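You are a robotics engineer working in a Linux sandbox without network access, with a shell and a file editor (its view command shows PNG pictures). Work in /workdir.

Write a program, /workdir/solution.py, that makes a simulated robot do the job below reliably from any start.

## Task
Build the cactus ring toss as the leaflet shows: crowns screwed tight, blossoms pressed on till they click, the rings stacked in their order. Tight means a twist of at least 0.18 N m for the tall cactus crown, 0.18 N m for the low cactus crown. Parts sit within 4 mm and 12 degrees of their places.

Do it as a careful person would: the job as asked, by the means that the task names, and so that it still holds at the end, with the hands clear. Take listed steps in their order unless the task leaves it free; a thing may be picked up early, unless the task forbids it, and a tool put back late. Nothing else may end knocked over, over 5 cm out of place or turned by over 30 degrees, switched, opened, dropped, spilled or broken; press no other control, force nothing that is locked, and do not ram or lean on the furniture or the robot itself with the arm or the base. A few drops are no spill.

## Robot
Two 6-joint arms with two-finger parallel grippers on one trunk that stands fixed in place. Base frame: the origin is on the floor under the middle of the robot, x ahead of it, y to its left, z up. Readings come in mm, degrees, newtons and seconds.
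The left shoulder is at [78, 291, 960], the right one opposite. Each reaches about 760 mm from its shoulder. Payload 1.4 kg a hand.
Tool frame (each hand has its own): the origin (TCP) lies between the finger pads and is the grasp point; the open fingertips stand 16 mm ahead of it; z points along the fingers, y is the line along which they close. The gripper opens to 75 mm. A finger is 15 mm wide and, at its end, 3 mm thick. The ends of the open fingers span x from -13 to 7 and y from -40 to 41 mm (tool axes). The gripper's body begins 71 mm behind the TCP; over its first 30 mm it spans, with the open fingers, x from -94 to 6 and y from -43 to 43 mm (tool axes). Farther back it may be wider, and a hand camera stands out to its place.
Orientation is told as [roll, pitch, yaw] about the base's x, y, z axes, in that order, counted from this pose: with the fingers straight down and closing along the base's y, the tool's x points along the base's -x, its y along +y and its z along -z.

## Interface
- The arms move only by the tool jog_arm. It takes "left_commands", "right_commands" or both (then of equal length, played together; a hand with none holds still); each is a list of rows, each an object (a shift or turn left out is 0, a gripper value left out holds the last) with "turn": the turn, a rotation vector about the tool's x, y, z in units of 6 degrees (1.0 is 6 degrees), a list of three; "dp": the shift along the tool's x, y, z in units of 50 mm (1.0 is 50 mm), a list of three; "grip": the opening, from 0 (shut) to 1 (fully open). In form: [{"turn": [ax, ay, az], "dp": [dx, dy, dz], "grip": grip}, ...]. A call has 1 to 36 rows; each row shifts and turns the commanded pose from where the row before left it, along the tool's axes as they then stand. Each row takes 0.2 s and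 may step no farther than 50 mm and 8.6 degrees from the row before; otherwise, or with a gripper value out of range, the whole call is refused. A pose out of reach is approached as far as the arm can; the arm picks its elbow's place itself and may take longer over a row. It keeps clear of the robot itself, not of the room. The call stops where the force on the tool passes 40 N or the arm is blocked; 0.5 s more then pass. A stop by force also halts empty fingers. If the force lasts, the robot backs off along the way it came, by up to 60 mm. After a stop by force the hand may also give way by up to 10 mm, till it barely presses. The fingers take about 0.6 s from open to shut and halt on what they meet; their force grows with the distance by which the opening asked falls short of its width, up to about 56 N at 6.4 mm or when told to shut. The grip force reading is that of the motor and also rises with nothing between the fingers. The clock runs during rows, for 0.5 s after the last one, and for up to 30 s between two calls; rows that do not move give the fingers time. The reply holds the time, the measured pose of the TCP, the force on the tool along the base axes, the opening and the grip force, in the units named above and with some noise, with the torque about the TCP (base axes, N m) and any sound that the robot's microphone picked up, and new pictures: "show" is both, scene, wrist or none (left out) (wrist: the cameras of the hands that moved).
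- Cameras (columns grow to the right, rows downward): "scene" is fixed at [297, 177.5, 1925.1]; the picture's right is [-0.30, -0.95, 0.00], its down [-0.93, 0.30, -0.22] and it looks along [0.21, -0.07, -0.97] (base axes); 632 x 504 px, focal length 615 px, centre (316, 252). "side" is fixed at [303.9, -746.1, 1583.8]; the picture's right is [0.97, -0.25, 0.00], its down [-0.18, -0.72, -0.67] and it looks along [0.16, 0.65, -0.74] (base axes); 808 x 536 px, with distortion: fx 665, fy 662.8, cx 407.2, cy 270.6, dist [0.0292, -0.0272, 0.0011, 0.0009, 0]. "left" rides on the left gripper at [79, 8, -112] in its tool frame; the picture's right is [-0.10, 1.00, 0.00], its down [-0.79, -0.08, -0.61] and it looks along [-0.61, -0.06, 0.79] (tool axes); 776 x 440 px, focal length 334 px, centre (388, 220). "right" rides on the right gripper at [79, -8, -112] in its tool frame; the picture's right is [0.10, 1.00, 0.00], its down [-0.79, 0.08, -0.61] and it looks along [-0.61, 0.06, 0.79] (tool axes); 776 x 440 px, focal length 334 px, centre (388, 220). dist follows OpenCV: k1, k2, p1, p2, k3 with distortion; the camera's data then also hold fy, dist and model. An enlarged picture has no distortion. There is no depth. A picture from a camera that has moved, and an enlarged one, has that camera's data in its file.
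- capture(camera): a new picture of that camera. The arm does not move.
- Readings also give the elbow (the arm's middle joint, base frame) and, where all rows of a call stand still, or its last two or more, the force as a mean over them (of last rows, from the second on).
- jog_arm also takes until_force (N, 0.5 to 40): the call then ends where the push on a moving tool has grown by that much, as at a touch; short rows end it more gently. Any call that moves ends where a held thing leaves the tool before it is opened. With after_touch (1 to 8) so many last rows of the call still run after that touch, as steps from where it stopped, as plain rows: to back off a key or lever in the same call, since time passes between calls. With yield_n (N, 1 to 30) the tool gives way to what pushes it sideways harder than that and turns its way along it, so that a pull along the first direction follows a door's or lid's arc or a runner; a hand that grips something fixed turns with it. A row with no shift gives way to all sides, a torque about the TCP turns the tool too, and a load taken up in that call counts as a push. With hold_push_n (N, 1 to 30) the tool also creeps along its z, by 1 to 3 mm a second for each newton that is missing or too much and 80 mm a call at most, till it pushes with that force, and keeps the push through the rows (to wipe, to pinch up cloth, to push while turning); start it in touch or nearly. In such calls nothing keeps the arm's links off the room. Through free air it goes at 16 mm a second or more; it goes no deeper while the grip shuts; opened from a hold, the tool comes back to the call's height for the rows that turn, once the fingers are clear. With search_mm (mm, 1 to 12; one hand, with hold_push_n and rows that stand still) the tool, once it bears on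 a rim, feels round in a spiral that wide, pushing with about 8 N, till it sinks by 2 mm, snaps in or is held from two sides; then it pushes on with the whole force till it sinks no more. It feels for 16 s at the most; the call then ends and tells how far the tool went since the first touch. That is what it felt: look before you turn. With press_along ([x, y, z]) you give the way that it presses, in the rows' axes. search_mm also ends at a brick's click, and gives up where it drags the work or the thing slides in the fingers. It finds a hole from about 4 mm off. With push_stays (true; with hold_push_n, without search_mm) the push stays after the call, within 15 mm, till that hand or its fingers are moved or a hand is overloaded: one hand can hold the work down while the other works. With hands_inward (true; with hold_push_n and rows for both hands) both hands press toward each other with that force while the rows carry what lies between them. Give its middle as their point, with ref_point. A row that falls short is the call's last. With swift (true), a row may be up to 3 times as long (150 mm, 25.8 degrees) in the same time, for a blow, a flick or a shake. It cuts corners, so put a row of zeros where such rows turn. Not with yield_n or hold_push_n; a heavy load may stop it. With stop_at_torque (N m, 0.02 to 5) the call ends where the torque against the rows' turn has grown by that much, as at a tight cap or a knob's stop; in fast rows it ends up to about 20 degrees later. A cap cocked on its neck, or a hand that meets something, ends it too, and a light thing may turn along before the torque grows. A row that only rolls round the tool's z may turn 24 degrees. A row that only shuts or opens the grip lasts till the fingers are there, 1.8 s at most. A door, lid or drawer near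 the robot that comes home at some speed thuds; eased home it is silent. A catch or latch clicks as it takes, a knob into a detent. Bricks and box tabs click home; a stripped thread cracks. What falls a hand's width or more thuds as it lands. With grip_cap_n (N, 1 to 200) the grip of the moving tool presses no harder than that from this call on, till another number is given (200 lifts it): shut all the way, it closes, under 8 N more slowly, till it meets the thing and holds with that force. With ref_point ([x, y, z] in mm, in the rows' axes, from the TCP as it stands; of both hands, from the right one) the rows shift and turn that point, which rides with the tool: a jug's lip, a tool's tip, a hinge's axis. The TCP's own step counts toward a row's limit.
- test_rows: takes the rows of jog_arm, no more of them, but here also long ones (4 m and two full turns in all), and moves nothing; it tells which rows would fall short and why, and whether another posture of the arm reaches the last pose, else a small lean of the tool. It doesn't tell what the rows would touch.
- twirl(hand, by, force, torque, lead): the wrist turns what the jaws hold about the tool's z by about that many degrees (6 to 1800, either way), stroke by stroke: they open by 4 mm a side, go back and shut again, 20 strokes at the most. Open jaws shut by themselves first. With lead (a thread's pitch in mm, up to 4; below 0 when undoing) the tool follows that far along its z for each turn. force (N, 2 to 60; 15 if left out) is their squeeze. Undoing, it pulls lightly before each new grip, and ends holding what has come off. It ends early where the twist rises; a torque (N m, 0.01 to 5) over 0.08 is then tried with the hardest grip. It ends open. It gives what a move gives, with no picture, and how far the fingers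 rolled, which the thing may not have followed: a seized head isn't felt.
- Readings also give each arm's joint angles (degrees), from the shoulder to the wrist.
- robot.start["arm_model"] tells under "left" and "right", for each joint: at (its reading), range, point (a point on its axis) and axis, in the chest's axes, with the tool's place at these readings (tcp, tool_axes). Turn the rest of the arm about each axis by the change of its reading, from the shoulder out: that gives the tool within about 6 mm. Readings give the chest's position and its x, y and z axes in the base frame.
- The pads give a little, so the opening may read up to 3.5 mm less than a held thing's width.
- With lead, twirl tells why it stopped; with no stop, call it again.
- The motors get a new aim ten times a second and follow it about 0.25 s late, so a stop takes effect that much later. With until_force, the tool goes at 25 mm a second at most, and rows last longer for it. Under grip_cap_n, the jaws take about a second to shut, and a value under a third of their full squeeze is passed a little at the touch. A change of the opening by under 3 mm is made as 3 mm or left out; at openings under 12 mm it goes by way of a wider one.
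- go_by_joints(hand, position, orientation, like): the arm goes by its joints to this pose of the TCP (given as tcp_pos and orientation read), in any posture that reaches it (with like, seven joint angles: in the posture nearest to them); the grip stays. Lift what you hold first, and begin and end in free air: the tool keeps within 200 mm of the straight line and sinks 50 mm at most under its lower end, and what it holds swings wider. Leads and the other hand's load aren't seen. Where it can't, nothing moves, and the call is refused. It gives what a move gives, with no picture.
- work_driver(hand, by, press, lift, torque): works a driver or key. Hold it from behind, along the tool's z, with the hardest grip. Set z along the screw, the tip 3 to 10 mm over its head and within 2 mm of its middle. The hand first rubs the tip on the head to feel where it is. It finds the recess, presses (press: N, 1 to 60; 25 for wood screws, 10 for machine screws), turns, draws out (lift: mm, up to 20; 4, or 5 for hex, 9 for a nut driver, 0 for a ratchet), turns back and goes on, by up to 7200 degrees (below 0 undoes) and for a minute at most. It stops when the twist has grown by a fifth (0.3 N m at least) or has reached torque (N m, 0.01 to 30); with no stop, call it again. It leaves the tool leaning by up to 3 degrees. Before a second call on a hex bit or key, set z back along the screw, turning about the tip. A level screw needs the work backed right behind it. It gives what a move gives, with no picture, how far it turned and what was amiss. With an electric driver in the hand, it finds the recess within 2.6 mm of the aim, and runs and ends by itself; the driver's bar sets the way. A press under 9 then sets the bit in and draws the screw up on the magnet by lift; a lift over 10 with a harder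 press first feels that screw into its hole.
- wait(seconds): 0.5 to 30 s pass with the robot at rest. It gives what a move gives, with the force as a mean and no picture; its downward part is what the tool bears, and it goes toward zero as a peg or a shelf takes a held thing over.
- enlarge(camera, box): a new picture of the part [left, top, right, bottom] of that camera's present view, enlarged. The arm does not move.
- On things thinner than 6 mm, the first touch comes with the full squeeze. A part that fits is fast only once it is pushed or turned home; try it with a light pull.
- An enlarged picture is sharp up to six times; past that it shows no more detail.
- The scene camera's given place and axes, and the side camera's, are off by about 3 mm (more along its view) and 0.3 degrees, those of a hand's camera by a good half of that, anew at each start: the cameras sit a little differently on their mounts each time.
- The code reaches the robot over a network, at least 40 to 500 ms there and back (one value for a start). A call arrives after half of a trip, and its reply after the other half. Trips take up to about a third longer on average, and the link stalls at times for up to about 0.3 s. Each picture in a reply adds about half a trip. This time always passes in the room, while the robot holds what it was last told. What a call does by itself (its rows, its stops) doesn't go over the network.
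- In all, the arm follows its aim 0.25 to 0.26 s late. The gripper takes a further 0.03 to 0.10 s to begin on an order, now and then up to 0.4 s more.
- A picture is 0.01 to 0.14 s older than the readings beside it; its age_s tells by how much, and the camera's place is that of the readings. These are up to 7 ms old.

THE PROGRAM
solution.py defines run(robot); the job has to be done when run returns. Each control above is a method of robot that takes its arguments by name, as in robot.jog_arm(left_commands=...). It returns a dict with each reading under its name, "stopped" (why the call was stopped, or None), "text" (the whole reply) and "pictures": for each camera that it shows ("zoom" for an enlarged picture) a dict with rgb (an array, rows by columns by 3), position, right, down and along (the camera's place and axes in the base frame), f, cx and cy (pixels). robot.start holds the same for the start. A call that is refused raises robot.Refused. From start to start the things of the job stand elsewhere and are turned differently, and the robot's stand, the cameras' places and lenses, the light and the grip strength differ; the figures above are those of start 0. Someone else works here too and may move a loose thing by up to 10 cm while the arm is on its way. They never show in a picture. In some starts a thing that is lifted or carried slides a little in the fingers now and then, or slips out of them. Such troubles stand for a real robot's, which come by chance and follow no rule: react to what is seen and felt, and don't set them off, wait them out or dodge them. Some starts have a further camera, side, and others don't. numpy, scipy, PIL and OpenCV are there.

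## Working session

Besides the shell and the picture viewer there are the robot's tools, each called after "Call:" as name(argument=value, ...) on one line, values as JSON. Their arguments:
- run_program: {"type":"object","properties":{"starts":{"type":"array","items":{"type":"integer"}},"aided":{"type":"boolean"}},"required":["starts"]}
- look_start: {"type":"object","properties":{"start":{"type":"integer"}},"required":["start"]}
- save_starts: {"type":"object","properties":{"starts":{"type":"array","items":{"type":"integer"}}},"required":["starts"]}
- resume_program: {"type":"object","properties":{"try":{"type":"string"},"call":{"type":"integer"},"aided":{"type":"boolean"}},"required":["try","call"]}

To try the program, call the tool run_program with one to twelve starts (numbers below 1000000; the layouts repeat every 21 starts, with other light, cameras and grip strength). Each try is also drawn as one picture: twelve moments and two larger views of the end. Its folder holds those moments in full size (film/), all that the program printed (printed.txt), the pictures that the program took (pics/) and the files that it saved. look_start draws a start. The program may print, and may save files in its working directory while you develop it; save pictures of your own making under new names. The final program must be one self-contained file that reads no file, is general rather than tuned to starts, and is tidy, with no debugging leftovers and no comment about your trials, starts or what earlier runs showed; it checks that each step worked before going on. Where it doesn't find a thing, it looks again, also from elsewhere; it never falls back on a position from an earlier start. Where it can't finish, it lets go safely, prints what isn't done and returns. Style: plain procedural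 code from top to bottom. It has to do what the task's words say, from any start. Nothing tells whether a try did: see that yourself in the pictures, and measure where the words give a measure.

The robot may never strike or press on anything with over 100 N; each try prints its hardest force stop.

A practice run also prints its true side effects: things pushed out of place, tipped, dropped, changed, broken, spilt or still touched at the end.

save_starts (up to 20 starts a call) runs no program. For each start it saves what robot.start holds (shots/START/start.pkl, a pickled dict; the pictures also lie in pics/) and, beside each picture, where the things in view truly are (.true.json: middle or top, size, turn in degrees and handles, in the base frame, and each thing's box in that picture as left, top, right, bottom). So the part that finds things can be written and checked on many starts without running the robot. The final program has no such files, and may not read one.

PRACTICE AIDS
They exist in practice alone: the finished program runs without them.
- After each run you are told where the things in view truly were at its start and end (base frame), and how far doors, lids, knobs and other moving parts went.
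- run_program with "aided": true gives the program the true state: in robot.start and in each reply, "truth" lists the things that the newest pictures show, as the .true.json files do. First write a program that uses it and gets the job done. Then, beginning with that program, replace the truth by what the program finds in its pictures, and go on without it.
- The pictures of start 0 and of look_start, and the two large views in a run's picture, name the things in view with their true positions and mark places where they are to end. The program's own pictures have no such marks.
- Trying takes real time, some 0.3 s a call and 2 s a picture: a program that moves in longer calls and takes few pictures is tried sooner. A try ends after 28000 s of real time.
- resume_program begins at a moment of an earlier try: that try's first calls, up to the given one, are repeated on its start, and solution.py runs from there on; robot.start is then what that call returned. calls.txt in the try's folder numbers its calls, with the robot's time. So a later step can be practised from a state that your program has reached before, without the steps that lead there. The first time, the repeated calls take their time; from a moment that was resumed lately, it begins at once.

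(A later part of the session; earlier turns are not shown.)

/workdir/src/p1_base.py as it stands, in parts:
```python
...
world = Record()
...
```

```bash
cd /workdir && cat src/p6_work.py
```

```text
# ---------------------------------------------------------------- taking and leaving

PATIENCE = 7  # mishaps in one step
SQUEEZE = {'trunk': 18, 'arm': 40, 'crown': 20, 'blossom': 35, 'barrel': 20, 'ring': 12}  # N


def read_hole(views, trunk):
    """Turn a standing trunk on the map so that it matches the square hole seen in its top."""
    x, y = np.meshgrid(np.arange(-13, 13.1, 0.5), np.arange(-13, 13.1, 0.5), indexing='ij')
    top = placed(trunk.T, np.stack([x, y, 0 * x + trunk.kind.height], -1))
    total = 0j
    for view in views:
        if np.mean(seen_labels(view, top) == GREEN) > 0.85 and unit(view.eye.T[:3, 3] - top[0, 0])[2] > 0.45:
            shade = cv2.GaussianBlur(sample(view.rgb[..., 1].astype(np.float32), pixels(view, top)), (0, 0), 1.5)
            edges = (np.gradient(shade, axis=0) + 1j * np.gradient(shade, axis=1))[span(x, y) < 10.5]
            total += np.sum(edges ** 4 / (np.abs(edges) ** 2 + 1e-6))
    step = np.degrees(np.angle(total)) / 4
    trunk.T, trunk.expected = trunk.T @ turn(Z, step), trunk.expected @ turn(Z, step)
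    return step


def approach(way, opening, above):
    """Bring the hand before a part and look at it from close by. Gives the pose in which the tool is to meet it."""
    arm, part = way.arm, way.part
    arm.gape = opening
    set_fingers(arm, opening)
    travel(arm, joints_for(arm, backed(part.T @ way.grip)))
    view = hand_view(arm)
    fit(above + [view], with_landmarks(assembly() if part.carrier else [part]), focus=middle_of(part))
    if agreement([view], part)[0] < 0.5:
        if not part.carrier:
            look_for(arm, part)
        raise Trouble('the %s is not where it was' % part.kind.name)
    trust_eye(arm, view)
    arm.escape = tool_at(arm, arm.goal)
    return part.T @ way.grip


def close_on(way, above):
    """Grip a part as planned. Gives the tool's pose."""
    arm, T = way.arm, approach(way, gape(way.width), above)
    glide(arm, backed(T, 0.45), 40)
    glide(arm, T, 20)
    settle(arm)
    set_fingers(arm, 0, grip_cap_n=SQUEEZE[family(way.part.kind)])
    if not -6 < arm.opening - way.width < 4:
        way.part.usual = 1.0
        raise Trouble('the fingers did not close on the %s' % way.part.kind.name)
    return T


def take(way, above):
    """Grip a part and lift it."""
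    arm, T = way.arm, close_on(way, above)
    arm.held, arm.grasp, arm.width = way.part, inverse(way.grip), way.width
    arm.taken, arm.escape = way.part.T.copy(), raised(T, way.rise)
    glide(arm, arm.escape, 40)
    arm.escape = None


def drag(way, above):
    """Slide a part over the table under the shut fingertips, and see where it has got to."""
    arm, T = way.arm, approach(way, 0.0, above)
    glide(arm, raised(T, 18), 40)
    glide(arm, raised(T, 3), 15)
    settle(arm)
    arm.escape = raised(shift(way.move) @ T, 45)
    path = straight(arm, T, 5)
    play(arm, rows_along(arm, path, np.outer(eased(len(path)), bear_down(arm, 2.5))))
    play(arm, rows_along(arm, straight(arm, shift(way.move) @ T, 25), bear_down(arm, 2.5)))
    way.part.T = shift(way.move) @ way.part.T
    glide(arm, arm.escape, 30)
    arm.escape = None
    look_for(arm, way.part)


def pull_board(way, above):
    """Draw the board nearer by a trunk."""
    arm, T = way.arm, close_on(way, above)
    glide(arm, shift(way.move) @ T, 15)
    move = (tool_at(arm, arm.q) - T)[:3, 3] * [1, 1, 0]
    for thing in assembly():
        thing.T, thing.expected = shift(move) @ thing.T, shift(move) @ thing.expected
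    let_go(arm)


def held_pose(arm):
    return tool_at(arm, arm.q) @ arm.grasp


def sight(arm, focus, watcher=None):
    """Measure how the held part lies in the fingers, and where it stands to the board."""
    part = arm.held
    views = [hand_view(arm)] + ([hand_view(watcher, focus)] if watcher else [])
    eye = views[0].eye
    part.carrier, part.seat, part.play = eye, inverse(arm.mount) @ arm.grasp, IN_HAND
    part.T = eye.T @ part.seat
    fit(views, with_landmarks([part] + assembly() * bool(watcher)), focus=focus)
    part.carrier = None
    trust_eye(arm, views[0])
    arm.grasp = arm.mount @ inverse(eye.T) @ part.T
    if agreement(views, part)[0] < (0.15 if part.kind.colour == WHITE else 0.4):  # the leaflet is white as well
        raise Trouble('the %s is not seen in the fingers as it should be' % part.kind.name)
    return views


def let_go(arm):
    """Open the fingers and draw them back to where the camera sees what they held."""
    if arm.held:
        arm.held.T = held_pose(arm)
    arm.held, arm.escape = None, backed(tool_at(arm, arm.q))
    set_fingers(arm, arm.gape)
    glide(arm, arm.escape, 35)
    arm.escape = None


def set_down(arm, place):
    """Stand or lay the held part on the table in this pose."""
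    part = arm.held
    travel(arm, joints_for(arm, raised(place, 45) @ inverse(arm.grasp)))
    try:
        sight(arm, held_pose(arm)[:3, 3])
    except Trouble:
        pass
    arm.escape, arm.gape = tool_at(arm, arm.goal), gape(arm.width)
    glide(arm, raised(place, 8) @ inverse(arm.grasp), 35)
    glide(arm, raised(place, -1.5) @ inverse(arm.grasp), 12)
    let_go(arm)
    part.T, part.expected, part.play = place.copy(), place.copy(), RESTING


def set_aside(arm):
    """Put the held part down wherever that is easiest: as it can rest if may be, or else as it was taken."""
    part = arm.held
    spots = free_spots(part.kind)
    as_taken = shift(-arm.taken[:3, 3]) @ arm.taken
    as_taken = raised(as_taken, -placed(as_taken, part.kind.skin)[:, 2].min())
    for drop, sets in ((0, stages(part.kind)), (0, [at_spots(part.kind, as_taken, spots)]), (5, stages(part.kind)),
                       (8, [at_spots(part.kind, as_taken, spots)]), (22, [at_spots(part.kind, as_taken, spots)])):
        places = raised(np.concatenate(sets + [np.zeros((0, 4, 4))]), drop)
        tools = places @ inverse(arm.grasp)
        costs = strain(arm, tools) + 5 * tools[:, 2, 1] ** 2 + norm(tools[:, :3, 3] - held_pose(arm)[:3, 3], axis=1) / 300
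        best = np.argsort(costs)[:min(80, np.sum(costs < np.inf))]
        if len(best):
            costs = costs[best] + crowding(arm, part, *passage(tools[best], np.full(len(best), arm.width), 45, False))
            if costs.min() < np.inf:
                return set_down(arm, places[best[costs.argmin()]])
    raise Trouble('no place to put the %s down' % part.kind.name)


def recover():
    """After a mishap, get both hands clear and empty."""
    for arm in world.arms:
        if arm.held and arm.opening < arm.width - 7:
            world.things.remove(arm.held)
            arm.held = None
        if not arm.held and arm.opening < arm.gape - 3:
            set_fingers(arm, arm.gape)
        if arm.escape is not None:
            escape, arm.escape = arm.escape, None
            glide(arm, escape, 30)
    for arm in world.arms:
        if arm.held:
            park(other(arm))
            set_aside(arm)


# ---------------------------------------------------------------- putting parts on

def post_watcher(arm, target, poses):
    """Bring the other hand's camera to see the target from the side, clear of the arm in all these poses."""
    own = bearing(target - (poses[0] @ arm.mount)[:3, 3])
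    across = bearing(target - other(arm).base[:3, 3])
    for yaw in sorted((own + 75, own - 75), key=lambda a: abs(wrapped(a - across))):
        if aim_camera(other(arm), target, yaw, 68, 280, joints_for(arm, np.array(poses))):
            return other(arm)
    raise Trouble('no place to watch from')


def on_post(step, height, spin):
    """The pose of a part on the step's post at this height, going by whatever it has to pass over there."""
    T = world.board.T @ shift([step.post, 0, height]) @ turn(Z, spin)
    for thing in assembly()[1:]:
        top = placed(thing.T, np.array([[0, 0, thing.kind.height]]))[0]
        if family(thing.kind) in ('crown', 'barrel') and norm((top - T[:3, 3])[:2]) < 8:
            T[:2, 3] = top[:2]
    return T


def lower(arm, place, stride=4):
    """Lower the held part straight to this pose, a stride at a time. Tells whether nothing held it up."""
    height = (tool_at(arm, arm.goal) @ arm.grasp)[2, 3] - place[2, 3]
    for left in np.linspace(height, 0, int(abs(height) / stride) + 2)[1:]:
        glide(arm, raised(place, left) @ inverse(arm.grasp), 2.5 * stride)
        if held_pose(arm)[2, 3] - place[2, 3] - left > (stride if left else 4):
            return False
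    return True


def feel_round(arm, place, wiggle, laps=10):
    """Slide the held part round on a rim, ever wider and leaning on it lightly, till it sinks."""
    phase = np.linspace(0, 2, 25)[1:]
    for lap in range(0, laps, 2):
        size = 0.1 * (lap + phase)
        poses = shift(heading(360 * phase) * (0.8 + 4.2 * size[:, None])) @ place
        poses = poses @ turn(Z, wiggle * np.sqrt(size) * np.sin(3 * np.pi * phase))
        lean = np.outer(np.minimum(0.5 + 8 * size, 2), bear_down(arm, 1))
        play(arm, rows_along(arm, joints_along(arm, poses @ inverse(arm.grasp)), lean))
        if held_pose(arm)[2, 3] < place[2, 3] - 4:
            break
    glide(arm, raised(place, held_pose(arm)[2, 3] - place[2, 3]) @ inverse(arm.grasp), 10)


def bear_down(arm, force):
    """What must be added to the joints' commands for the tool to press down with that force."""
    heights = tool_at(arm, arm.goal + np.vstack([np.eye(6), -np.eye(6)]) / 2)[:, 2, 3]
    return -force * np.degrees(heights[:6] - heights[6:]) / 1000 / STIFFNESS


def press_home(arm, T):
    """Press the part that the tool holds at T straight down, harder each time, till it is heard to snap on."""
    swell = np.r_[np.arange(1, 11), 10, 10, np.arange(9, -1, -1)] / 10
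    for attempt, force in enumerate((18, 22, 22, 25, 25, 28, 28, 32)):
        if attempt and attempt % 2 == 0:  # let it right itself on the pin
            set_fingers(arm, arm.gape)
            glide(arm, raised(T, 5), 12)
            glide(arm, T, 8)
            settle(arm)
            set_fingers(arm, 0, grip_cap_n=SQUEEZE['blossom'])
        try:
            play(arm, rows_along(arm, [joints_for(arm, T)] * len(swell), np.outer(swell, bear_down(arm, force))))
        except Trouble:
            pass
        if any(sound in world.reply['text'] for sound in ('snap', 'click')):
            return True
    return False


def find_on_post(step, spin, views):
    """The step's part, fitted to these views on its post. Its rise tells how far it stands above its seat."""
    def tried(rise):
        thing = new_thing(step.kind, on_post(step, step.height + rise, spin), ON_POST)
        fit(views, [thing], (3, 1.5, 0.8, 0.5), eyes=False)
        thing.score = agreement(views, thing)[0]
        thing.rise = local(world.board.T, thing.T[:3, 3])[2] - step.height
        return thing

    seat = on_post(step, step.height, spin)
    fit(views, with_landmarks(assembly()) + [new_thing(step.kind, seat, ON_POST)], focus=seat[:3, 3])
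    found = tried(0)
    if found.score < 0.7:
        found = max([found] + [tried(rise) for rise in range(8, int(step.entry - step.height) + 8, 8)], key=merit)
    return found


def check_seat(arm, step, spin, loose):
    """See whether the part that was let go sits in its place, and enter it on the map as it is."""
    watcher = other(arm)
    middle = on_post(step, step.height + step.kind.middle[2], spin)[:3, 3]
    found = find_on_post(step, spin, [hand_view(arm), hand_view(watcher, middle)])
    if found.score < 0.6 or found.rise > 3.2:
        world.things.append(found)
        park(arm)
        aim_camera(watcher, middle, bearing(middle - watcher.base[:3, 3]), 62, 230, arm.q[None])
        views = [hand_view(watcher), hand_view(watcher, middle), scene_view(middle)]
        world.things.remove(found)
        found = find_on_post(step, spin, views)
    if found.score < 0.45:
        raise Trouble('the %s did not stay on' % step.kind.name)
    world.things.append(found)
    if found.rise > 3.2 or loose:
        raise Trouble('the %s is not down in its place' % step.kind.name)
    found.carrier, found.play = world.board, MOUNTED
    found.seat = shift([step.post, 0, step.height]) @ turn(Z, spin)
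    step.part = found


def put_on(arm, step, place):
    """Line the held part up over its post, lower it, let go and check its seat."""
    part, name = arm.held, family(step.kind)
    relative = inverse(world.board.T) @ place
    spin, release = bearing(relative[:3, 0]), relative[2, 3]
    square = name in ('trunk', 'arm')
    last_rim = step.entry - STUD * square

    def tool_for(height):
        return on_post(step, height, spin) @ inverse(arm.grasp)

    def measure():
        views = sight(arm, on_post(step, step.entry - 7 * square, spin)[:3, 3], watcher)
        if max(agreement(views, thing, 0.15 if thing.carrier else 0.002)[0] for thing in assembly()) < 0.45:
            raise Trouble('the board is not where it was')
        arm.escape = tool_for(step.entry + HOVER)
        return part.T[2, 3] - world.board.T[2, 3]

    mouth = on_post(step, step.entry, spin)[:3, 3]
    travel(arm, joints_for(arm, tool_for(step.entry + HOVER)))
    watcher = post_watcher(arm, mouth, [tool_for(step.entry), tool_for(step.entry + HOVER), tool_for(release),
                                        backed(tool_for(release))])
    measure()
    glide(arm, tool_for(step.entry + 6), 15)
    foot = measure()
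    for attempt in range(6):
        rim = step.entry if foot > step.entry - 4 else last_rim
        glide(arm, tool_for(rim + 2.5), 10)
        settle(arm, 0.8)
        if attempt % 3:
            feel_round(arm, on_post(step, rim - 0.5, spin), 9 * square)
        lower(arm, on_post(step, max(last_rim - 10, release - 1), spin))
        foot = measure()
        if foot < last_rim - (2 if name == 'blossom' else 3.5):
            break
    else:
        raise Trouble('the %s does not go on' % part.kind.name)
    arm.gape, loose = gape(arm.width, True), False
    if name == 'blossom':
        glide(arm, tool_for(foot), 10)
        arm.held, arm.escape = None, backed(tool_at(arm, arm.q))
        loose = not press_home(arm, tool_for(foot))
    elif foot > release + 4:
        for _ in range(3):
            if lower(arm, on_post(step, release, spin), 15):
                break
            feel_round(arm, on_post(step, held_pose(arm)[2, 3] - world.board.T[2, 3], spin), 5, laps=2)
    let_go(arm)
    world.things.remove(part)
    check_seat(arm, step, spin, loose)


# ---------------------------------------------------------------- screwing

THREAD, TIGHT = 1080, 0.18  # degrees till a crown is down, and N m


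def plan_strokes(crown):
    """The arm, and its first pose and sweep, for turning a crown clockwise in strokes as long as may be."""
    yaws, holds = np.arange(100, -101, -5), (22, 34) if crown.kind.height > 50 else (16,)
    best = None
    for arm in world.arms:
        for hold, tilt in zip(*combinations(holds, np.arange(36, 91, 6))):
            tools = tool(crown.T[:3, 3] + [0, 0, hold], yaws, tilt) @ shift([0.6, 0, -4])
            costs = strain(arm, tools)
            fine = np.flatnonzero(costs < 3)
            if len(fine) < 4:
                continue
            q = joints_for(arm, np.concatenate([tools[fine], backed(tools[fine])]))
            free = clearance(arm, q, 43.0, [t for t in world.things if t is not crown], enough=10.0)
            costs[fine[np.minimum(free, leeway(q) + 3).reshape(2, -1).min(0) < 6]] = np.inf
            for first, count in zip(*combinations(fine, np.arange(4, 20))):
                run = costs[first:first + count]
                cost = 5 / (count - 1) * 4 + run.max() + tilt / 60
                if len(run) == count and run.max() < 3 and (best is None or cost < best.cost):
                    best = Record(cost=cost, arm=arm, grip=inverse(crown.T) @ tools[first], sweep=5.0 * (count - 1))
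    return best


def stroke(arm, start, centre, sweep, pace, torque):
    """Grip, turn clockwise about the centre, let go and swing back. Gives the angle, and whether the torque ended it."""
    shares = eased(int(sweep / pace) + 2)
    poses = raised(swung(start, centre, -sweep * shares), -shares)
    set_fingers(arm, 0, grip_cap_n=40)
    if not 28 < arm.opening < 38:
        raise Trouble('the fingers did not close on the crown')
    try:
        play(arm, rows_along(arm, joints_along(arm, poses)), stop_at_torque=torque)
    except Trouble as trouble:
        if 'torque' not in str(trouble):
            raise
    resisted, angle = bool(world.reply['stopped']), gap(start, tool_at(arm, arm.q))[5]
    set_fingers(arm, arm.gape)
    poses = swung(start, centre, angle * (eased(int(abs(angle) / 7) + 2) - 1))
    play(arm, rows_along(arm, joints_along(arm, poses)))
    return angle, resisted


def screw_tight(step, way):
    """Turn a crown that sits on its stud till it is down, then tighten it."""
    arm, grip, crown = way.arm, way.grip, step.part
    arm.gape = 43.0
    set_fingers(arm, arm.gape)
    start = crown.T @ grip
    travel(arm, joints_for(arm, backed(start)))
    ends = [swung(start, crown.T[:3, 3], -way.sweep * share) for share in (0.5, 0, 1)]
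    watcher = post_watcher(arm, middle_of(crown), ends + [backed(start)])
    yaw = bearing(crown.T[:3, 0])

    def aim():
        views = [hand_view(arm), hand_view(watcher, middle_of(crown))]
        crown.play = np.array([0.5, 0.5, 3, 0.7, 0.7, 2])
        fit(views, with_landmarks(assembly()), focus=middle_of(crown))
        if agreement(views, crown)[0] < 0.4:
            raise Trouble('the %s is not where it was' % crown.kind.name)
        trust_eye(arm, views[0])
        centre = placed(crown.T, np.array([[0, 0, 20.0]]))[0] - [0, 0, 20]
        T = shift(centre) @ turn(Z, yaw) @ grip
        arm.escape = backed(T)
        glide(arm, T, 25)
        return T, centre

    strokes = firm = 0
    while firm < 3 and step.turned < 2 * THREAD:
        if strokes % 5 == 0 or firm:
            start, centre = aim()
        pace = 3 if firm or THREAD - 60 < step.turned + way.sweep < THREAD + 300 else 6
        angle, resisted = stroke(arm, start, centre, way.sweep, pace, TIGHT + (0.08 if firm else 0.04))
        strokes, firm = strokes + 1, resisted * (firm + 1 if angle < 20 else 1)
        step.turned += max(angle, 10)
    let_go(arm)
    if not firm:
        crown.carrier, step.part, step.turned = None, None, 0
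        raise Trouble('the %s has not taken the thread' % crown.kind.name)
    if step.turned < 0.65 * THREAD:
        raise Trouble('the %s turns hard before it is down' % crown.kind.name)
    crown.seat[2, 3] -= LEAD
    crown.play, step.done = MOUNTED, True


# ---------------------------------------------------------------- the job

def candidates(what, above):
    """The loose parts of this kind; where the scene camera shows none, the hands look for them."""
    if not any(t.kind is what for t in loose_parts()):
        views = [view for arm in world.arms for view in look_about(arm)]
        fit(views, with_landmarks([]))
        discover(above + views, [what.colour])
    parts = [t for t in loose_parts() if t.kind is what]
    if not parts:
        raise Trouble('no %s is to be seen' % what.name)
    return parts


def make_way(parts, above):
    """No grasp takes any of these parts to its seat. Bring the board or else one of the parts into better reach."""
    way = plan_pull() if not parts or any(can_be_moved(part) for part in parts) else None
    if way:
        return pull_board(way, above)
    for part in sorted(parts, key=lambda t: norm(middle_of(t) - [400, 0, world.table])):
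        way = plan_drag(part)
        if way:
            return drag(way, above)
    raise Trouble('out of reach')


def advance(step):
    """Make the next move of a step, from a fresh look at the table."""
    above = survey()
    if step.part:
        way = plan_strokes(step.part)
        return screw_tight(step, way) if way else make_way([], above)
    parts = candidates(step.kind, above)
    for part in parts:
        look_closer(above, middle_of(part))
        if family(part.kind) == 'trunk' and part.T[2, 2] > 0.95:
            fit(above, with_landmarks([part]), (2, 1, 0.5), eyes=False)
            read_hole(above, part)
    way = plan(step, parts)
    if way is None:
        return make_way(parts, above)
    take(way, above)
    if way.final:
        put_on(way.arm, step, way.to)
        step.done = family(step.kind) != 'crown'
    else:
        set_down(way.arm, way.to)


def carry_out(step):
    """Work at a step till it is done; after a mishap, clear up and go on from how things then stand."""
    world.mishaps, upset = 0, False
    for _ in range(20):
        try:
            if upset:
                recover()
            upset = False
            advance(step)
        except (Trouble, world.robot.Refused) as trouble:
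            print('%s: %s' % (step.kind.name, trouble))
            world.mishaps, upset = world.mishaps + 1, True
        if step.done or world.mishaps > PATIENCE:
            return


def run(robot):
    set_up(robot)
    steps = leaflet_steps()
    get_bearings()
    for step in steps:
        carry_out(step)
        if not step.done:
            break
    for arm in world.arms:
        park(arm)
```

```bash
cd /workdir && cat src/p4_look.py; cat tmp/pl.py; cat src/hooks.py src/dev.py src/t_part.py
```

```text
# ---------------------------------------------------------------- looking

SIGHT = np.array([-0.34, 0, 0.94])  # the middle of what a hand camera sees past the fingers, in tool axes


def hide_arms(view, skip=None):
    """Blank out whatever the arms cover in a picture."""
    mask = np.zeros(view.labels.shape, np.uint8)
    for arm in world.arms:
        centres, radii = balls(arm, arm.q[None], arm.opening, load=False)
        if arm is not skip:
            paint(mask, view, centres[0], radii + (3 if arm.calibrated else 15))
            continue
        for side in (1, -1):
            wedge = np.array([[7, 0, 16], [-6, 0, 16], [7, 4, 16], [7, 25, -52], [-94, 0, -50], [7, 0, -60]])
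            wedge = (wedge + [0, arm.opening / 2, 0]) * [1, side, 1]
            xy = pixels(view, placed(view.eye.T @ inverse(arm.mount), wedge)).astype(np.int32)
            cv2.fillConvexPoly(mask, cv2.convexHull(xy), 1)
        mask[int(view.centre[1] + 0.3 * view.f):] = 1
    view.labels[(cv2.dilate(mask, square(9)) > 0) & np.isin(view.labels, (TABLE, WHITE))] = OTHER
    return view


def box_around(view, point):
    """The part of a whole picture that shows about 300 mm across, around the point."""
    size = np.array(view.rgb.shape[1::-1])
    part = size * min(0.5, 300 * view.f / norm(point - view.eye.T[:3, 3]) / size[0])
    start = np.clip(pixels(view, point[None])[0] - part / 2, 0, size - part)
    return [int(v) for v in (*start, *(start + part))]


def scene_view(point=None):
    """A picture from the scene camera, enlarged around the point if one is given."""
    if point is None:
        picture = world.robot.capture(camera='scene')['pictures']['scene']
    else:
        picture = world.robot.enlarge(camera='scene', box=box_around(world.overview, point))['pictures']['zoom']
    return hide_arms(new_view(picture, 'scene', world.scene_eye))


def look_closer(views, point):
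    """Put an enlarged picture of the point before these views, unless one of them is that already."""
    if not any(in_picture(view, point, 0.17) for view in views if view is not world.overview):
        views.insert(0, scene_view(point))


def hand_view(arm, point=None):
    """A picture from the hand's camera, enlarged around the point if one is given."""
    if point is None:
        picture = world.robot.capture(camera=arm.name)['pictures'][arm.name]
    else:
        whole = world.robot.start['pictures'][arm.name]
        lens = Record(eye=Record(T=tool_at(arm, arm.q) @ arm.mount), f=whole['f'], rgb=whole['rgb'],
                      centre=np.array([whole['cx'], whole['cy']]))
        picture = world.robot.enlarge(camera=arm.name, box=box_around(lens, point))['pictures']['zoom']
    follow_motors(arm, camera_pose(picture) @ inverse(arm.given_mount))
    eye = posed(inverse(arm.drift) @ tool_at(arm, arm.q) @ arm.mount, CALIBRATED if arm.calibrated else UNCALIBRATED)
    view = hide_arms(new_view(picture, arm.name, eye), skip=arm)
    view.q = arm.q
    return view


def trust_eye(arm, view):
    """From now on reckon the hand's place from where the fit has put its camera."""
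    arm.drift = view.eye.T @ inverse(view.eye.expected)


def aim_camera(arm, target, yaw, tilt, distance, partner):
    """Bring the hand's camera to see the target, as nearly from the wished side and distance as may be.

    partner: postures of the other arm that must stay free. Tells whether a place was found.
    """
    turns, tips, steps = combinations(np.arange(-48, 49, 12), np.arange(-20, 21, 10), [0, 60, 130, 220, 330])
    poses = tool([0, 0, 0], yaw + turns, tilt + tips - 20)
    sight = poses[:, :3, :3] @ SIGHT
    eyes = target - (distance + steps)[:, None] * sight
    q = joints_for(arm, shift(eyes - poses[:, :3, :3] @ arm.mount[:3, 3]) @ poses)
    cost = (turns / 25) ** 2 + np.abs(tips) / 15 + steps / 150
    usable = np.flatnonzero(leeway(q) > 5)
    if len(usable):
        lines = target - sight[usable, None] * np.arange(40, 260, 8.0)[:, None]
        centres, radii = balls(other(arm), partner[:1], other(arm).opening, load=False)
        free = (norm(lines[:, :, None] - centres[0, radii > 8], axis=-1) - radii[radii > 8]).min((1, 2))
        things = [t for t in world.things if t is not other(arm).held]
        cost[usable] += 3 * (np.minimum(free, room(lines, np.zeros(lines.shape[1]), things)) < 12)
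        free = clearance(arm, q[usable], arm.opening, enough=60.0, partner=partner)
        usable = usable[free > (20 if arm.calibrated else 50)]
    for goal in q[usable[np.argsort(cost[usable])[:24:3]]]:
        if route(arm, goal) is not None:
            travel(arm, goal)
            return True
    return False


def bring_round(view):
    """Turn a camera whose direction is known only roughly till the map falls on the right colours."""
    points = np.vstack([placed(t.T, t.kind.probes[::2 if t.kind.colour == WOOD else 15]) for t in world.things])
    colours = np.concatenate([[t.kind.colour] * len(t.kind.probes[::2 if t.kind.colour == WOOD else 15])
                              for t in world.things])
    grid = np.arange(-9, 9.1, 1.5)
    turns = Rotation.from_rotvec(np.column_stack(combinations(grid, grid, grid[2:-2:2])), degrees=True).as_matrix()
    p = local(view.eye.T, points) @ turns
    xy = view.centre + view.f * p[..., :2] / np.maximum(p[..., 2:], 1)
    scores = np.zeros(len(turns))
    for colour in set(colours) - {WHITE}:
        merit = (view.labels == colour) - 0.4 * (view.labels == TABLE)
        scores += sample(cv2.GaussianBlur(merit.astype(np.float32), (0, 0), 4), xy[:, colours == colour]).sum(1)
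    view.eye.T[:3, :3] = view.eye.T[:3, :3] @ turns[scores.argmax()]


def fit_arm(arm, views):
    """Find the joint offsets, the shoulder's place and the camera's seat that explain these views."""
    def adopt(x):
        arm.offsets, arm.base, arm.mount = x[:6], nudged(arm.shoulder, np.r_[x[6:11], 0]), nudged(arm.given_mount, x[11:])

    def misfit(x):
        adopt(x)
        eyes = tool_at(arm, np.array([v.q for v in views])) @ arm.mount
        misses = np.array([w @ gap(eye, v.eye.T) for w, eye, v in zip(whiten, eyes, views)])
        return np.r_[(misses / np.sqrt(1 + norm(misses, axis=1, keepdims=True) / 4)).ravel(), x / leeways]

    leeways = np.array([2.5] * 6 + [15, 8, 8, 0.4, 1] + [1.8] * 3 + [0.2] * 3)
    slack = np.diag([0.15] * 3 + [0.003] * 3)
    whiten = [np.linalg.cholesky(inverse(inverse(v.eye.firmness) + slack)).T for v in views]
    adopt(least_squares(misfit, np.zeros(17), x_scale=leeways).x)
    arm.calibrated = True
    for view in views:
        view.eye.T = tool_at(arm, view.q) @ arm.mount
        view.eye.expected, view.eye.play = view.eye.T.copy(), CALIBRATED


def face_board(views):
    """The board's outline is the same both ways round; its posts tell which way it lies."""
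    posts = np.array([[x, 0, z] for x, top in ((TALL_POST, 130), (MID_POST, 84)) for z in range(40, top, 5)])
    ways = [world.board.T, world.board.T @ turn(Z, 180)]
    shown = [np.concatenate([seen_labels(v, placed(T, posts)) for v in views]) for T in ways]
    world.board.T = ways[np.argmax([np.sum(s == WOOD) - 2 * np.isin(s, (TABLE, WHITE)).sum() for s in shown])]
    world.board.expected = world.board.T.copy()


def find_leaflet(views):
    """Box in the broad patch behind the board where no camera has seen the bare table."""
    centre = world.board.T[:3, 3]
    x, y = np.meshgrid(np.arange(70, 250, 4.0), np.arange(-520, 520, 4.0), indexing='ij')
    points = centre + np.stack([x, y, 0 * x], -1)
    labels = np.array([seen_labels(view, points) for view in views])
    paper, bare = (labels == WHITE).sum(0), (labels == TABLE).sum(0)
    covered = cv2.morphologyEx((paper > 1.5 * bare).astype(np.uint8), cv2.MORPH_CLOSE, square(9))
    covered = cv2.morphologyEx(covered, cv2.MORPH_OPEN, np.ones((7, 21), np.uint8))
    _, patches, boxes, _ = cv2.connectedComponentsWithStats(covered)
    lean, front, middle, half = 0.0, 85.0, 0.0, 220.0
    if len(boxes) > 1:
        patch = patches == 1 + boxes[1:, 4].argmax()
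        across = np.flatnonzero(patch.any(0))
        side, edge = y[0, across], x[patch.argmax(0)[across], 0]
        lean = np.median((edge[len(edge) // 2:][:len(edge) // 2] - edge[:len(edge) // 2]) / (4 * (len(edge) // 2)))
        front = np.percentile(edge - lean * side, 30)
        foot = side[edge - lean * side < front + 14]
        middle, half = (foot.min() + foot.max()) / 2, np.ptp(foot) / 2 + 6

    def shape(a, b, c):
        return box_distance(a - 0.15 * c - 110, b, c - 150, [114, half, 150])

    T = shift(centre + [front + lean * middle, middle, 0]) @ turn(Z, -np.degrees(np.arctan(lean)))
    box = Record(solid=shape, middle=np.array([130, 0, 150]), half=np.array([140, half, 150]))
    world.fences = [new_thing(box, T, FIXED)]


def review(views, things, least=0.7):
    """Fit these things to fresh views, and strike those from the map that the views don't bear out."""
    fit(views, with_landmarks(things), (3, 1.5, 0.8, 0.5))
    for thing in things:
        score, shown = agreement(best_views(views, thing), thing)
        if shown > 0.5 and thing is not world.board:
            thing.score = score
            if score < (least if thing.kind.colour == GREEN else 0.5):
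                world.things.remove(thing)


def follow_board(views):
    """Find the board again, should it have been shifted; what is on it goes along."""
    board = world.board
    fit(views, assembly(), (5, 3, 1.5, 0.8), eyes=False)
    if agreement(views, board)[0] < 0.6:
        world.things.remove(board)
        found = identify(views, views[-1], board.T[:3, 3] + [0, 0, 12], [board.kind])
        world.things.append(board)
        if found and found.score > agreement(views, board)[0]:
            board.T = found.T @ turn(Z, 180 * (found.T[:3, 0] @ board.T[:3, 0] < 0))
            for thing in assembly()[1:]:
                thing.T = board.T @ thing.seat


def survey():
    """With the arms aside, bring the map up to date from the scene camera. Gives the views taken."""
    for arm in sorted(world.arms, key=lambda a: -tool_at(a, a.q)[2, 3]):
        park(arm)
    world.overview = scene_view()
    views, doubtful = [world.overview], []
    if world.board:
        follow_board(views)
    for thing in (t for t in world.things if t is not world.board and not t.carrier):
        score, shown = agreement([world.overview], thing)
        thing.usual = score if thing.usual is None else thing.usual  # from above, part of it may be hidden for good
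        if shown > 0.5 and score < min(0.6, 0.7 * thing.usual):
            doubtful.append(thing)
            look_closer(views, middle_of(thing))
    if doubtful:
        review(views, doubtful)
    discover(views, [WOOD])
    for colour in PART_COLOURS:
        for seed in blobs(world.overview, colour) if lacking(colour, 0.7) else []:
            look_closer(views, seed)
    discover(views)
    return views


def look_about(arm):
    """Hand pictures of the arm's half of the table from many postures."""
    views = []
    for x, y, yaw, tilt, distance in ((-110, 380, 45, 35, 320), (60, 330, 5, 55, 400), (-170, 200, 0, 22, 330),
                                      (0, 60, -20, 60, 330), (-20, 170, -85, 42, 330), (-190, -40, -75, 38, 320),
                                      (0, 150, 25, 45, 330)):
        target = world.board.T[:3, 3] + [x, y * arm.side, 0]
        if aim_camera(arm, target, yaw * arm.side, tilt, distance, other(arm).q[None]):
            views.append(hand_view(arm))
    park(arm)
    return views


def look_for(arm, part):
    """Strike a part from the map and search for it with the hand's camera, around where it was."""
    world.things.remove(part)
    point, known, views = middle_of(part), list(world.things), []
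    for aside in (0, 35 * arm.side, -35 * arm.side):
        if aim_camera(arm, point, bearing(point - arm.base[:3, 3]) + aside, 55, 270, other(arm).q[None]):
            views.insert(0, hand_view(arm))
            fit(views[:1], with_landmarks([]))
            world.things = list(known)
            discover(views, [part.kind.colour])
            found = [t for t in world.things if t not in known]
            for thing in found:
                thing.usual = None
            if any(t.kind is part.kind and t.score > 0.85 for t in found):
                return


def get_bearings():
    """Map the table and learn how the arms and their cameras really stand."""
    above = survey()
    if world.board is None:
        raise Trouble('the board is not to be seen')
    world.board.play = np.array([30, 30, 100, 0.05, 0.05, 30])
    fit(above, [world.board], eyes=False)
    rise = world.board.T[2, 3] - world.table
    world.table += rise
    world.board.play, world.board.expected = LEVEL, world.board.T.copy()
    for thing in world.things:
        thing.expected[2, 3] += rise * (thing is not world.board)
    fit(above, world.things, eyes=False)
    world.back = world.board.T[:2, 3] + [70, 0]
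    world.fences = [new_thing(world.board.kind, world.board.T @ turn(Z, 180), FIXED)]
    own = [look_about(arm) for arm in world.arms]
    views = own[0] + own[1]
    for view in views:
        bring_round(view)
        fit([view], [new_thing(t.kind, t.T, FIXED) for t in world.things], (12, 8, 6, 4, 3, 2, 1.5, 1))
    face_board(views)
    for arm, its in zip(world.arms, own):
        fit_arm(arm, its)
    world.scene_eye.play = np.array([3, 3, 4, 0.3, 0.3, 0.3])
    for last in (False, True):
        find_leaflet(above[-1:] + views)
        review(above + views, list(world.things), least=0.85 if last else 0.75)
        discover(above + views, (WOOD,) + PART_COLOURS)
        for view in views:
            view.eye.play = UNCALIBRATED
        fit(above + views, world.things, (3, 2, 1, 0.6, 0.5))
        for arm, its in zip(world.arms, own):
            fit_arm(arm, its)
    world.scene_eye.expected, world.scene_eye.play = world.scene_eye.T.copy(), FIXED
    for thing in world.things:
        thing.usual = None
    world.board.score = 1.0
    world.field = cv2.convexHull(np.vstack([placed(t.T, t.kind.sparse)[:, :2] for t in world.things]).astype(np.float32))


def set_up(robot):
    world.__dict__.update(robot=robot, things=[], board=None, fences=[], tints={}, reply=robot.start,
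                          dice=np.random.default_rng(0), mishaps=0)
    world.arms = [new_arm('left', 1), new_arm('right', -1)]
    world.table = world.arms[0].shoulder[2, 3] - 240
    world.back = np.array([520.0, 0.0])
    world.scene_eye = posed(camera_pose(robot.start['pictures']['scene']), FIXED)


exec(open('tmp/loose.py').read())
W={**pickle.load(open('tmp/W0.pkl','rb')),**pickle.load(open('tmp/W1.pkl','rb'))}
def setw(s):
    st=pickle.load(open(f'shots/{s}/start.pkl','rb')); set_up(Fake(st)); T,F,half=W[s]
    world.things=[new_thing(KINDS[n],P,RESTING) for n,P in T]; world.board=[t for t in world.things if t.kind.name=='board'][0]; world.back=world.board.T[:2,3]+[70,0]
    if half<200: F=shift(world.board.T[:3,3]+[115,0,0]); half=218
    world.fences=[new_thing(Record(solid=lambda a,b,c:box_distance(a-.15*c-110,b,c-150,[114, half, 150]),middle=np.array([130,0,150]),half=np.array([140,half,150])),F,FIXED)]
    world.field=cv2.convexHull(np.vstack([placed(t.T,t.kind.sparse)[:,:2] for t in world.things]).astype('f4'))
def desc(w):
    T=w.to@w.grip; return '%s%.0f'%(w.arm.name[0],np.degrees(np.arccos(-T[2,2])))
if __name__=='__main__':
  for s in map(int,sys.argv[1:]):
    setw(s); out=[]; t0=time.time()
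    for k,step in enumerate(leaflet_steps()):
        parts=[t for t in loose_parts() if t.kind is step.kind]; o=''
        for _ in range(4):
            w=plan(step,parts)
            if w is None:
                part=parts[0]; ng=sum(len(g.cost) for g in goal_options(step)); npk=len(start_options(part).cost)
                d=min(norm((middle_of(part)-a.base[:3,3])[:2]) for a in world.arms)
                o+='NO(g%d,p%d,%.0f)'%(ng,npk,d); break
            part=w.part; o+=desc(w)
            if w.final: o+='/%.0f'%w.cost+('v%.0f'%(w.to[2,3]-720-step.height) if w.to[2,3]-720-step.height>4 else ''); break
            o+='>'; part.T=w.to; parts=[part]
        part.T=world.board.T@shift([step.post,0,step.height])@turn(Z,step.turns[0]); part.carrier=world.board; out.append(o)
    print(s,'%.0f'%world.board.T[0,3],' '.join(out[:2]),'|A',' '.join(out[2:6]),'|C',' '.join(out[6:8]),'|B',' '.join(out[8:10]),'|',' '.join(out[10:]),'%.0fs'%(time.time()-t0),flush=True)
# dev hooks: logging, overlays, world snapshots
import pickle as _pk, os as _os, io as _io
SUMMARY=[]; QUIET=False
def START(): return int(_os.getcwd().split('start')[-1].split('_')[0])
class _P(_pk.Pickler):
    def persistent_id(s,o):
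        if o is world.robot: return ('robot',)
        if isinstance(o,Record) and 'solid' in o.__dict__: return ('kind',o.name) if 'name' in o.__dict__ else ('box',float(o.half[1]))
        if isinstance(o,Record) and 'labels' in o.__dict__: return ('none',)
        if isinstance(o,np.ndarray):
            for n in ('FIXED','RESTING','LEVEL','LEANING','MOUNTED'):
                if o is globals()[n]: return ('g',n)
    def reducer_override(s,o):
        if isinstance(o,Record): return (dict,(),None,None,iter([('__r',1)]+list(o.__dict__.items())))
        return NotImplemented
def save_world(f,extra=None):
    d={k:v for k,v in world.__dict__.items() if k!='reply'}; d['t']=world.reply['t']
    _P(open(f,'wb')).dump((d,extra))
def load_world(f,robot):
    class U(_pk.Unpickler):
        def persistent_load(s,p):
            if p[0]=='robot': return robot
            if p[0]=='kind': return KINDS[p[1]]
            if p[0]=='g': return globals()[p[1]]
            if p[0]=='box': return Record(solid=lambda a,b,c,h=p[1]:box_distance(a-.15*c-110,b,c-150,[114,h,150]),middle=np.array([130,0,150]),half=np.array([140,p[1],150]))
    memo={}
    def conv(o):
        if isinstance(o,dict):
            if id(o) in memo: return memo[id(o)]
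            if '__r' in o:
                r=memo[id(o)]=Record(); r.__dict__.update({k:conv(v) for k,v in o.items() if k!='__r'}); return r
            return {k:conv(v) for k,v in o.items()}
        if isinstance(o,(list,tuple)): return type(o)(conv(v) for v in o)
        return o
    raw=U(open(f,'rb')).load(); d,extra=conv(raw); world.__dict__.update(d); world.reply={'t':d['t']}
    return extra
def crop(v,c,things,size=300,mm=150):
    xy=pixels(v,c[None])[0]; k=size/(mm*v.f/norm(c-v.eye.T[:3,3])); M=np.array([[k,0,size/2-k*xy[0]],[0,k,size/2-k*xy[1]]])
    w=Record(**v.__dict__); w.rgb=cv2.warpAffine(v.rgb,M,(size,size)); w.f=v.f*k; w.centre=k*v.centre+M[:,2]
    return draw(w,[t for t in things if norm(middle_of(t)-c)<mm/2+t.kind.radius])
def tyt(T): return 'y%.0f t%.0f s%.0f'%(bearing(T[:3,2]),np.degrees(np.arccos(-T[2,2])),np.degrees(np.arcsin(T[2,1])))
def wrap(name,before=None,after=None):
    f=globals()[name]
    def g(*a,**k):
        if before: before(*a,**k)
        r=f(*a,**k)
        if after: after(r,*a,**k)
        return r
    globals()[name]=g
def _fit_after(r,views,things,scales=None,eyes=True,focus=None):
    if focus is not None and not QUIET:
        _os.makedirs('o',exist_ok=True); vs=[v for v in views if v is not world.overview and in_picture(v,focus)]
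        _pk.dump(([(v.camera,cv2.imencode('.jpg',v.rgb,[1,95])[1],v.f,v.centre,v.eye.T) for v in vs],[(t.kind.name,t.T,t.score) for t in things],focus),open('o/%04d.pkl'%world.robot.n,'wb'))
        print('   fit eyes',*[gap(v.eye.T,v.eye.expected) for v in views if v.camera!='scene'],things[0].kind.name,'%.2f'%agreement(views,things[0])[0])
wrap('fit',after=_fit_after)
wrap('take',lambda w,ab:print(' take',w.arm.name,w.part.kind.name,middle_of(w.part),tyt(w.part.T@w.grip),'->','GOAL' if w.final else 'stage',w.to[:3,3],tyt(w.to@w.grip),'cost %.1f'%w.cost),
     lambda r,w,ab:print('   held',w.arm.opening))
def _sb(arm,*a): arm._g=arm.grasp
wrap('sight',_sb,lambda r,arm,focus,w=None:print('   sight slip',gap(arm.grasp,arm._g),'part-board',gap(inverse(world.board.T)@arm.held.T,np.eye(4))[:3],'up',arm.held.T[:2,2]*57.3,['%.2f'%agreement([v],world.board,.002)[0] for v in r] if w else ''))
wrap('feel_round',after=lambda r,arm,place,w,**k:print('   felt',gap(held_pose(arm),place)))
wrap('lower',after=lambda r,arm,place,wiggle=0:print('   lower to %.1f'%(place[2,3]-world.table),r,'lag',gap(held_pose(arm),place),'F',world.reply[arm.name+'_ft_force']))
wrap('find_on_post',after=lambda r,step,spin,views:print('   on post',step.kind.name,gap(r.T,on_post(step,step.height,spin)),'%.2f'%r.score))
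wrap('stroke',after=lambda r,arm,start,centre,sweep,pace,tq:print('   stroke %.0f'%r[0],r[1],pace,'board %.1f'%bearing(world.board.T[:3,0]),'z',['%.1f'%(t.T[2,3]-world.table) for t in assembly() if 'crown' in t.kind.name]))
wrap('plan_strokes',after=lambda r,c:r and print(' strokes',r.arm.name,tyt(c.T@r.grip),r.sweep))
wrap('read_hole',after=lambda r,v,t:print('   hole',middle_of(t),'%.1f'%r,'yaw %.1f'%wrapped(bearing(t.T[:3,0]),90)))
wrap('survey',after=lambda r:print(' survey',len(r),'things',len(world.things),'board',world.board and (world.board.T[:2,3],round(bearing(world.board.T[:3,0]),1)),[(t.kind.name,round(t.score,2)) for t in world.things if t.score<.8]))
wrap('press_home',after=lambda r,arm,T:print('   pressed',r))
wrap('drag',lambda w,ab:print(' drag',w.arm.name,w.part.kind.name,middle_of(w.part),tyt(w.part.T@w.grip),'at',w.grip[:3,3],'by',w.move))
wrap('pull_board',lambda w,ab:print(' pull',w.arm.name,middle_of(w.part),tyt(w.part.T@w.grip),'by',w.move))
wrap('look_for',after=lambda r,arm,part:print('   looked for',middle_of(part),[(middle_of(t),'%.2f'%t.score) for t in loose_parts() if t.kind is part.kind]))
def _gb(r):
    if not QUIET: save_world('w_map.pkl')
    print('BEARINGS table %.1f'%world.table,*[(a.offsets,gap(a.base,a.shoulder)) for a in world.arms])
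wrap('get_bearings',after=_gb)
_ls=leaflet_steps
def leaflet_steps():
    global STEPS
    STEPS=_ls(); return STEPS
def _co(step):
    if not QUIET: save_world('w_%02d.pkl'%STEPS.index(step),(world.robot.n,STEPS))
    print('STEP',STEPS.index(step),step.kind.name)
wrap('carry_out',_co,lambda r,step:SUMMARY.append('%d%s%s'%(STEPS.index(step),'' if step.done else 'FAIL','!'*world.mishaps)))


# ---- dev recorder
import builtins as _b, pickle as _pk, os as _os, time as _time, traceback as _tb, sys as _sys, re as _re
exec(open('/workdir/src/draw.py').read()); exec(open('/workdir/src/hooks.py').read())
_run = run
class _Rec:
    def __init__(s, robot):
        s.r = robot; s.Refused = robot.Refused; s.start = robot.start; s.f = open('rec.pkl', 'wb'); s.n = 0; s.put('start', {}, robot.start)
    def put(s, name, kw, r):
        c = dict(r)
        if c.get('pictures'):
            c['pictures'] = {k: {**p, 'rgb': cv2.imencode('.png', p['rgb'], [cv2.IMWRITE_PNG_COMPRESSION, 1])[1]} for k, p in c['pictures'].items()}
        _pk.dump((name, kw, c), s.f); s.f.flush()
    def __getattr__(s, name):
        def call(**kw):
            s.n += 1
            try: r = getattr(s.r, name)(**kw)
            except s.Refused as e:
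                s.put(name, kw, {'refused': str(e)}); raise
            s.put(name, kw, r)
            odd = [l for l in r['text'].split('\n') if not _re.match(r'(t:|left_|right_|chest|left joints|right joints|taken|enlarged)', l)]
            odd = [l for l in odd if not l.startswith('stops so')]
            if odd and name == 'jog_arm': print('  SAYS', odd)
            return r
        return call
def print(*a):
    with open('log.txt', 'a') as f: _b.print('[%d t%.0f c%.0f]' % (world.robot.n, world.reply['t'], _time.process_time()), *a, file=f)
def run(robot):
    np.set_printoptions(precision=1, suppress=True, linewidth=200)
    try: _run(_Rec(robot))
    except Exception:
        print(_tb.format_exc()); _b.print(_tb.format_exc()[-300:])
    print('END', ' '.join(SUMMARY))
    _b.print(open('log.txt').read().strip().split('\n')[-1][:300])


def run(robot):
    set_up(robot)
    steps = leaflet_steps()
    get_bearings()
    failed = set()
    for step in steps:
        if step.post not in failed:
            carry_out(step)
            if not step.done:
                failed.add(step.post)
                try: recover()
                except Trouble as e: print('recover', e); break
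    survey()
PATIENCE = 2
```

```bash
cd /workdir && python - <<'E'
s=open('src/hooks.py').read()
s=s.replace("world.reply={'t':d['t']}\n","world.reply={'t':d['t']}\n    for t in world.things+world.fences: t.__dict__.setdefault('usual',1.0)\n")
open('src/hooks.py','w').write(s)
E
cat tmp/loose.py; cat tmp/dryhook.py; (timeout 560 python tmp/dry.py -v 0 4 5 6 8 > tmp/dA.txt 2>&1 & timeout 560 python tmp/dry.py -v 1 9 11 12 14 > tmp/dB.txt 2>&1; wait); cat tmp/dA.txt tmp/dB.txt
```

```text
import sys; sys.path[:0]=['src','tmp']; from replay import *; from lay import things as truth
exec(code()); exec(open('src/draw.py').read())
src=open('tmp/tf.py').read(); exec(src[src.index('class Fake'):src.index("if __name__")])
class Loose(Fake):
    def __init__(s,d):
        L=load(d); Fake.__init__(s,unpack(L[0][2])); s.cap={}; s.zoom=[]; s.n=0
        for n,kw,r in L[1:]:
            if n=='capture': s.cap.setdefault(kw['camera'],[]).append(r)
            if n=='enlarge': s.zoom.append((np.array(kw['box']),r))
    def capture(s,camera):
        c=s.cap[camera]; return unpack(c.pop(0) if len(c)>1 else c[0])
    def enlarge(s,camera,box): return unpack(min(s.zoom,key=lambda z:norm(z[0]-box))[1])
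ALL=[]
_h=hand_view; _s=scene_view
def hand_view(a): v=_h(a); ALL.append(v); return v
def scene_view(p=None): v=_s(p); ALL.append(v); return v
NAMES={'game board':'board','long trunk piece':'long trunk','short trunk piece':'short trunk','cactus arm':'cactus arm','barrel cactus':'barrel','tall cactus crown':'tall crown','low cactus crown':'low crown','toss ring':'ring','cactus blossom':'blossom'}
def check(s,verbose=False):
    tr=truth(s%21); parts=[t for t in world.things if t.kind.colour!=WOOD]; M=np.array([middle_of(t) for t in parts]); C=np.array([u['centre'] for u in tr])
    near=lambda M:norm(M[:,None,:2]-C[None,:,:2],axis=2).argmin(1)
    off=np.median(M-C[near(M)],axis=0); j=near(M-off); bad=[]
    good=np.array([NAMES.get(tr[k]['name'],'?') in t.kind.name and 'arm' not in t.kind.name and 'crown' not in t.kind.name for t,k in zip(parts,j)])
    A=M[good]-M[good].mean(0); B=C[j][good]-C[j][good].mean(0)
    sc=(A[:,:2]**2).sum()**.5/(B[:,:2]**2).sum()**.5; rot=np.degrees(np.arctan2((B[:,0]*A[:,1]-B[:,1]*A[:,0]).sum(),(A*B)[:,:2].sum()))
    for t,k,m in zip(parts,j,M):
        if NAMES.get(tr[k]['name'],'?') not in t.kind.name or norm(m-off-C[k])>14: bad.append('%s(%.2f)!=%s'%(t.kind.name,t.score,tr[k]['name']))
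        if verbose: print('%-14s %.2f'%(t.kind.name,t.score),m,tr[k]['name'],m-off-C[k])
    miss=[u['name'] for k,u in enumerate(tr) if k not in j and u['name'] in NAMES and 'board' not in u['name']]
    b=[u for u in tr if 'board' in u['name']][0]
    print(s,'off',off,'scale %.4f rot %.2f'%(sc,rot),'yaw %.1f'%wrapped(bearing(world.board.T[:3,0])-b['yaw']),'n',len(parts),'dups',len(j)-len(set(j)),'rack',sum(t.kind.name=='rack' for t in world.things),bad,'MISS',miss,'low',[(t.kind.name,round(t.score,2)) for t in world.things if t.score<.85])
def crops(t,views,n=6,size=200):
    out=[]
    for v in sorted(views,key=lambda v:-agreement([v],t)[1]*v.f/norm(middle_of(t)-v.eye.T[:3,3]))[:n]:
        c=pixels(v,middle_of(t)[None])[0]; k=size/(110*v.f/norm(middle_of(t)-v.eye.T[:3,3])); M=np.array([[k,0,size/2-k*c[0]],[0,k,size/2-k*c[1]]])
        w=Record(**v.__dict__); w.rgb=cv2.warpAffine(v.rgb,M,(size,size)); w.f=v.f*k; w.centre=k*v.centre+M[:,2]; out.append(draw(w,[x for x in world.things if x.kind.colour!=WOOD]))
    return out
import traceback
def _ra(r,arm,goal):
    if r is None and VERB:
        ends=np.array([arm.goal,goal]); fr=[f.name for f in traceback.extract_stack()][-6:-2]
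        _print('ROUTE',fr,arm.name,bool(arm.held),'clear',clearance(arm,ends,arm.opening).round(1),clearance(arm,ends,arm.opening,partner=other(arm).q[None]).round(1),'lee',leeway(ends).round(1),tool_at(arm,ends)[:,:3,3].round(),[tyt(T) for T in tool_at(arm,ends)])
        save_world('tmp/rf_%d.pkl'%len(glob.glob('tmp/rf_*')),(arm.name,goal))
wrap('route',after=_ra)
0 * 691  0:r54/54 1:l50/48 2:l54>r14>r49/48 3:D65,735(105@120)D60,695(105@180)l30>r54>r58/72 4:r48/48v12 5:D65,757(105@-165)D60,652(75@-165)l30>r54>r42/54 6:l24/66[r60,75] 7:r15/90[r90,45] 8:r53/54 9:l48/48 10:l50/48 11:r6>l48/48v9 12:l47/48v9 13:r30>l48/48v9 14:r48>l48/48v9 | sim 1883s cpu 63s
1 * 570  0:r55/54 1:l42/42 2:l43>r44>l14>l34/36 3:l54>l28/36 4:l35/36 5:D55,647(105@105)D55,627(105@150)l36>l18/72 6:l24/66[l42,80] 7:l30/60[l48,30] 8:l42/42 9:l42/42 10:r38/36 11:r42/42v9 12:r36/36v9 13:r42/42v9 14:r48/48v9 | sim 1696s cpu 63s
9  607  0:l54/54 1:r42/42 2:l50>l18/72 3:l24/66 4:l36/36 5:D65,689(105@-165)l28>l18/72 6:r18/72[l48,80] 7:l30/60[l42,30] 8:l48/48 9:r48/48 10:r48/48 11:r42/42v9 12:r42/42v9 13:r36/36v9 14:r42/42v9 | sim 1557s cpu 29s
ROUTE ['take', 'close_on', 'approach', 'travel'] left False clear [30.  11.9] [30.  11.9] lee [ 9.9 23.5] [[ 215.  549. 1028.]
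 [ 676.  331.  801.]] ['y55 t10 s-0', 'y40 t44 s0']
ROUTE ['take', 'close_on', 'approach', 'travel'] left False clear [30.  11.9] [30.  11.9] lee [ 9.9 23.5] [[ 215.  549. 1028.]
 [ 676.  331.  801.]] ['y55 t10 s-0', 'y40 t44 s0']
ROUTE ['take', 'close_on', 'approach', 'travel'] left False clear [30.  14.8] [30.  14.8] lee [ 9.9 22.3] [[ 215.  549. 1028.]
 [ 679.  333.  797.]] ['y55 t10 s-0', 'y40 t44 s0']
11  532  0:l54/54 1:l42/42 2:l14>l30/60 3:l2>l18/72 4:l30/30v12 5:D60,730(105@165)l44>{no free way for the le}l44>{no free way for the le}l44>{no free way for the le}FAIL 6:l30/60[l36,85] 7:l24>l30/60[l84,45] 8:l30/30 9:l30/30 10:r42/42 11:r42/42v9 12:r42/42v9 13:r36/36v9 14:l36/36v9 | sim 1474s cpu 50s
12 * 523  0:r52/54 1:r32/30 2:l39>l56/48 3:l35>r30/60 4:l35/30 5:D60,685(105@105)D55,676(105@180)l38>l30/60 6:l30/60[l36,80] 7:r30/60[l72,40] 8:l30/30 9:r47/48 10:r36/36 11:r18/18v9 12:l47/48v18 13:l48/48v9 14:r36/36v9 | sim 1613s cpu 58s
14 * 504  0:l55/54 1:r38/36 2:r39>r30/60 3:r37/60 4:l29/30 5:D15,223(105@0)r12/78 6:r18/72[r36,80] 7:r29/60[r42,30] 8:r47/48 9:r29/30 10:l50>r36/36 11:r12/12v9 12:r12/12 13:r18/18 14:r0/0 | sim 1589s cpu 43s
```

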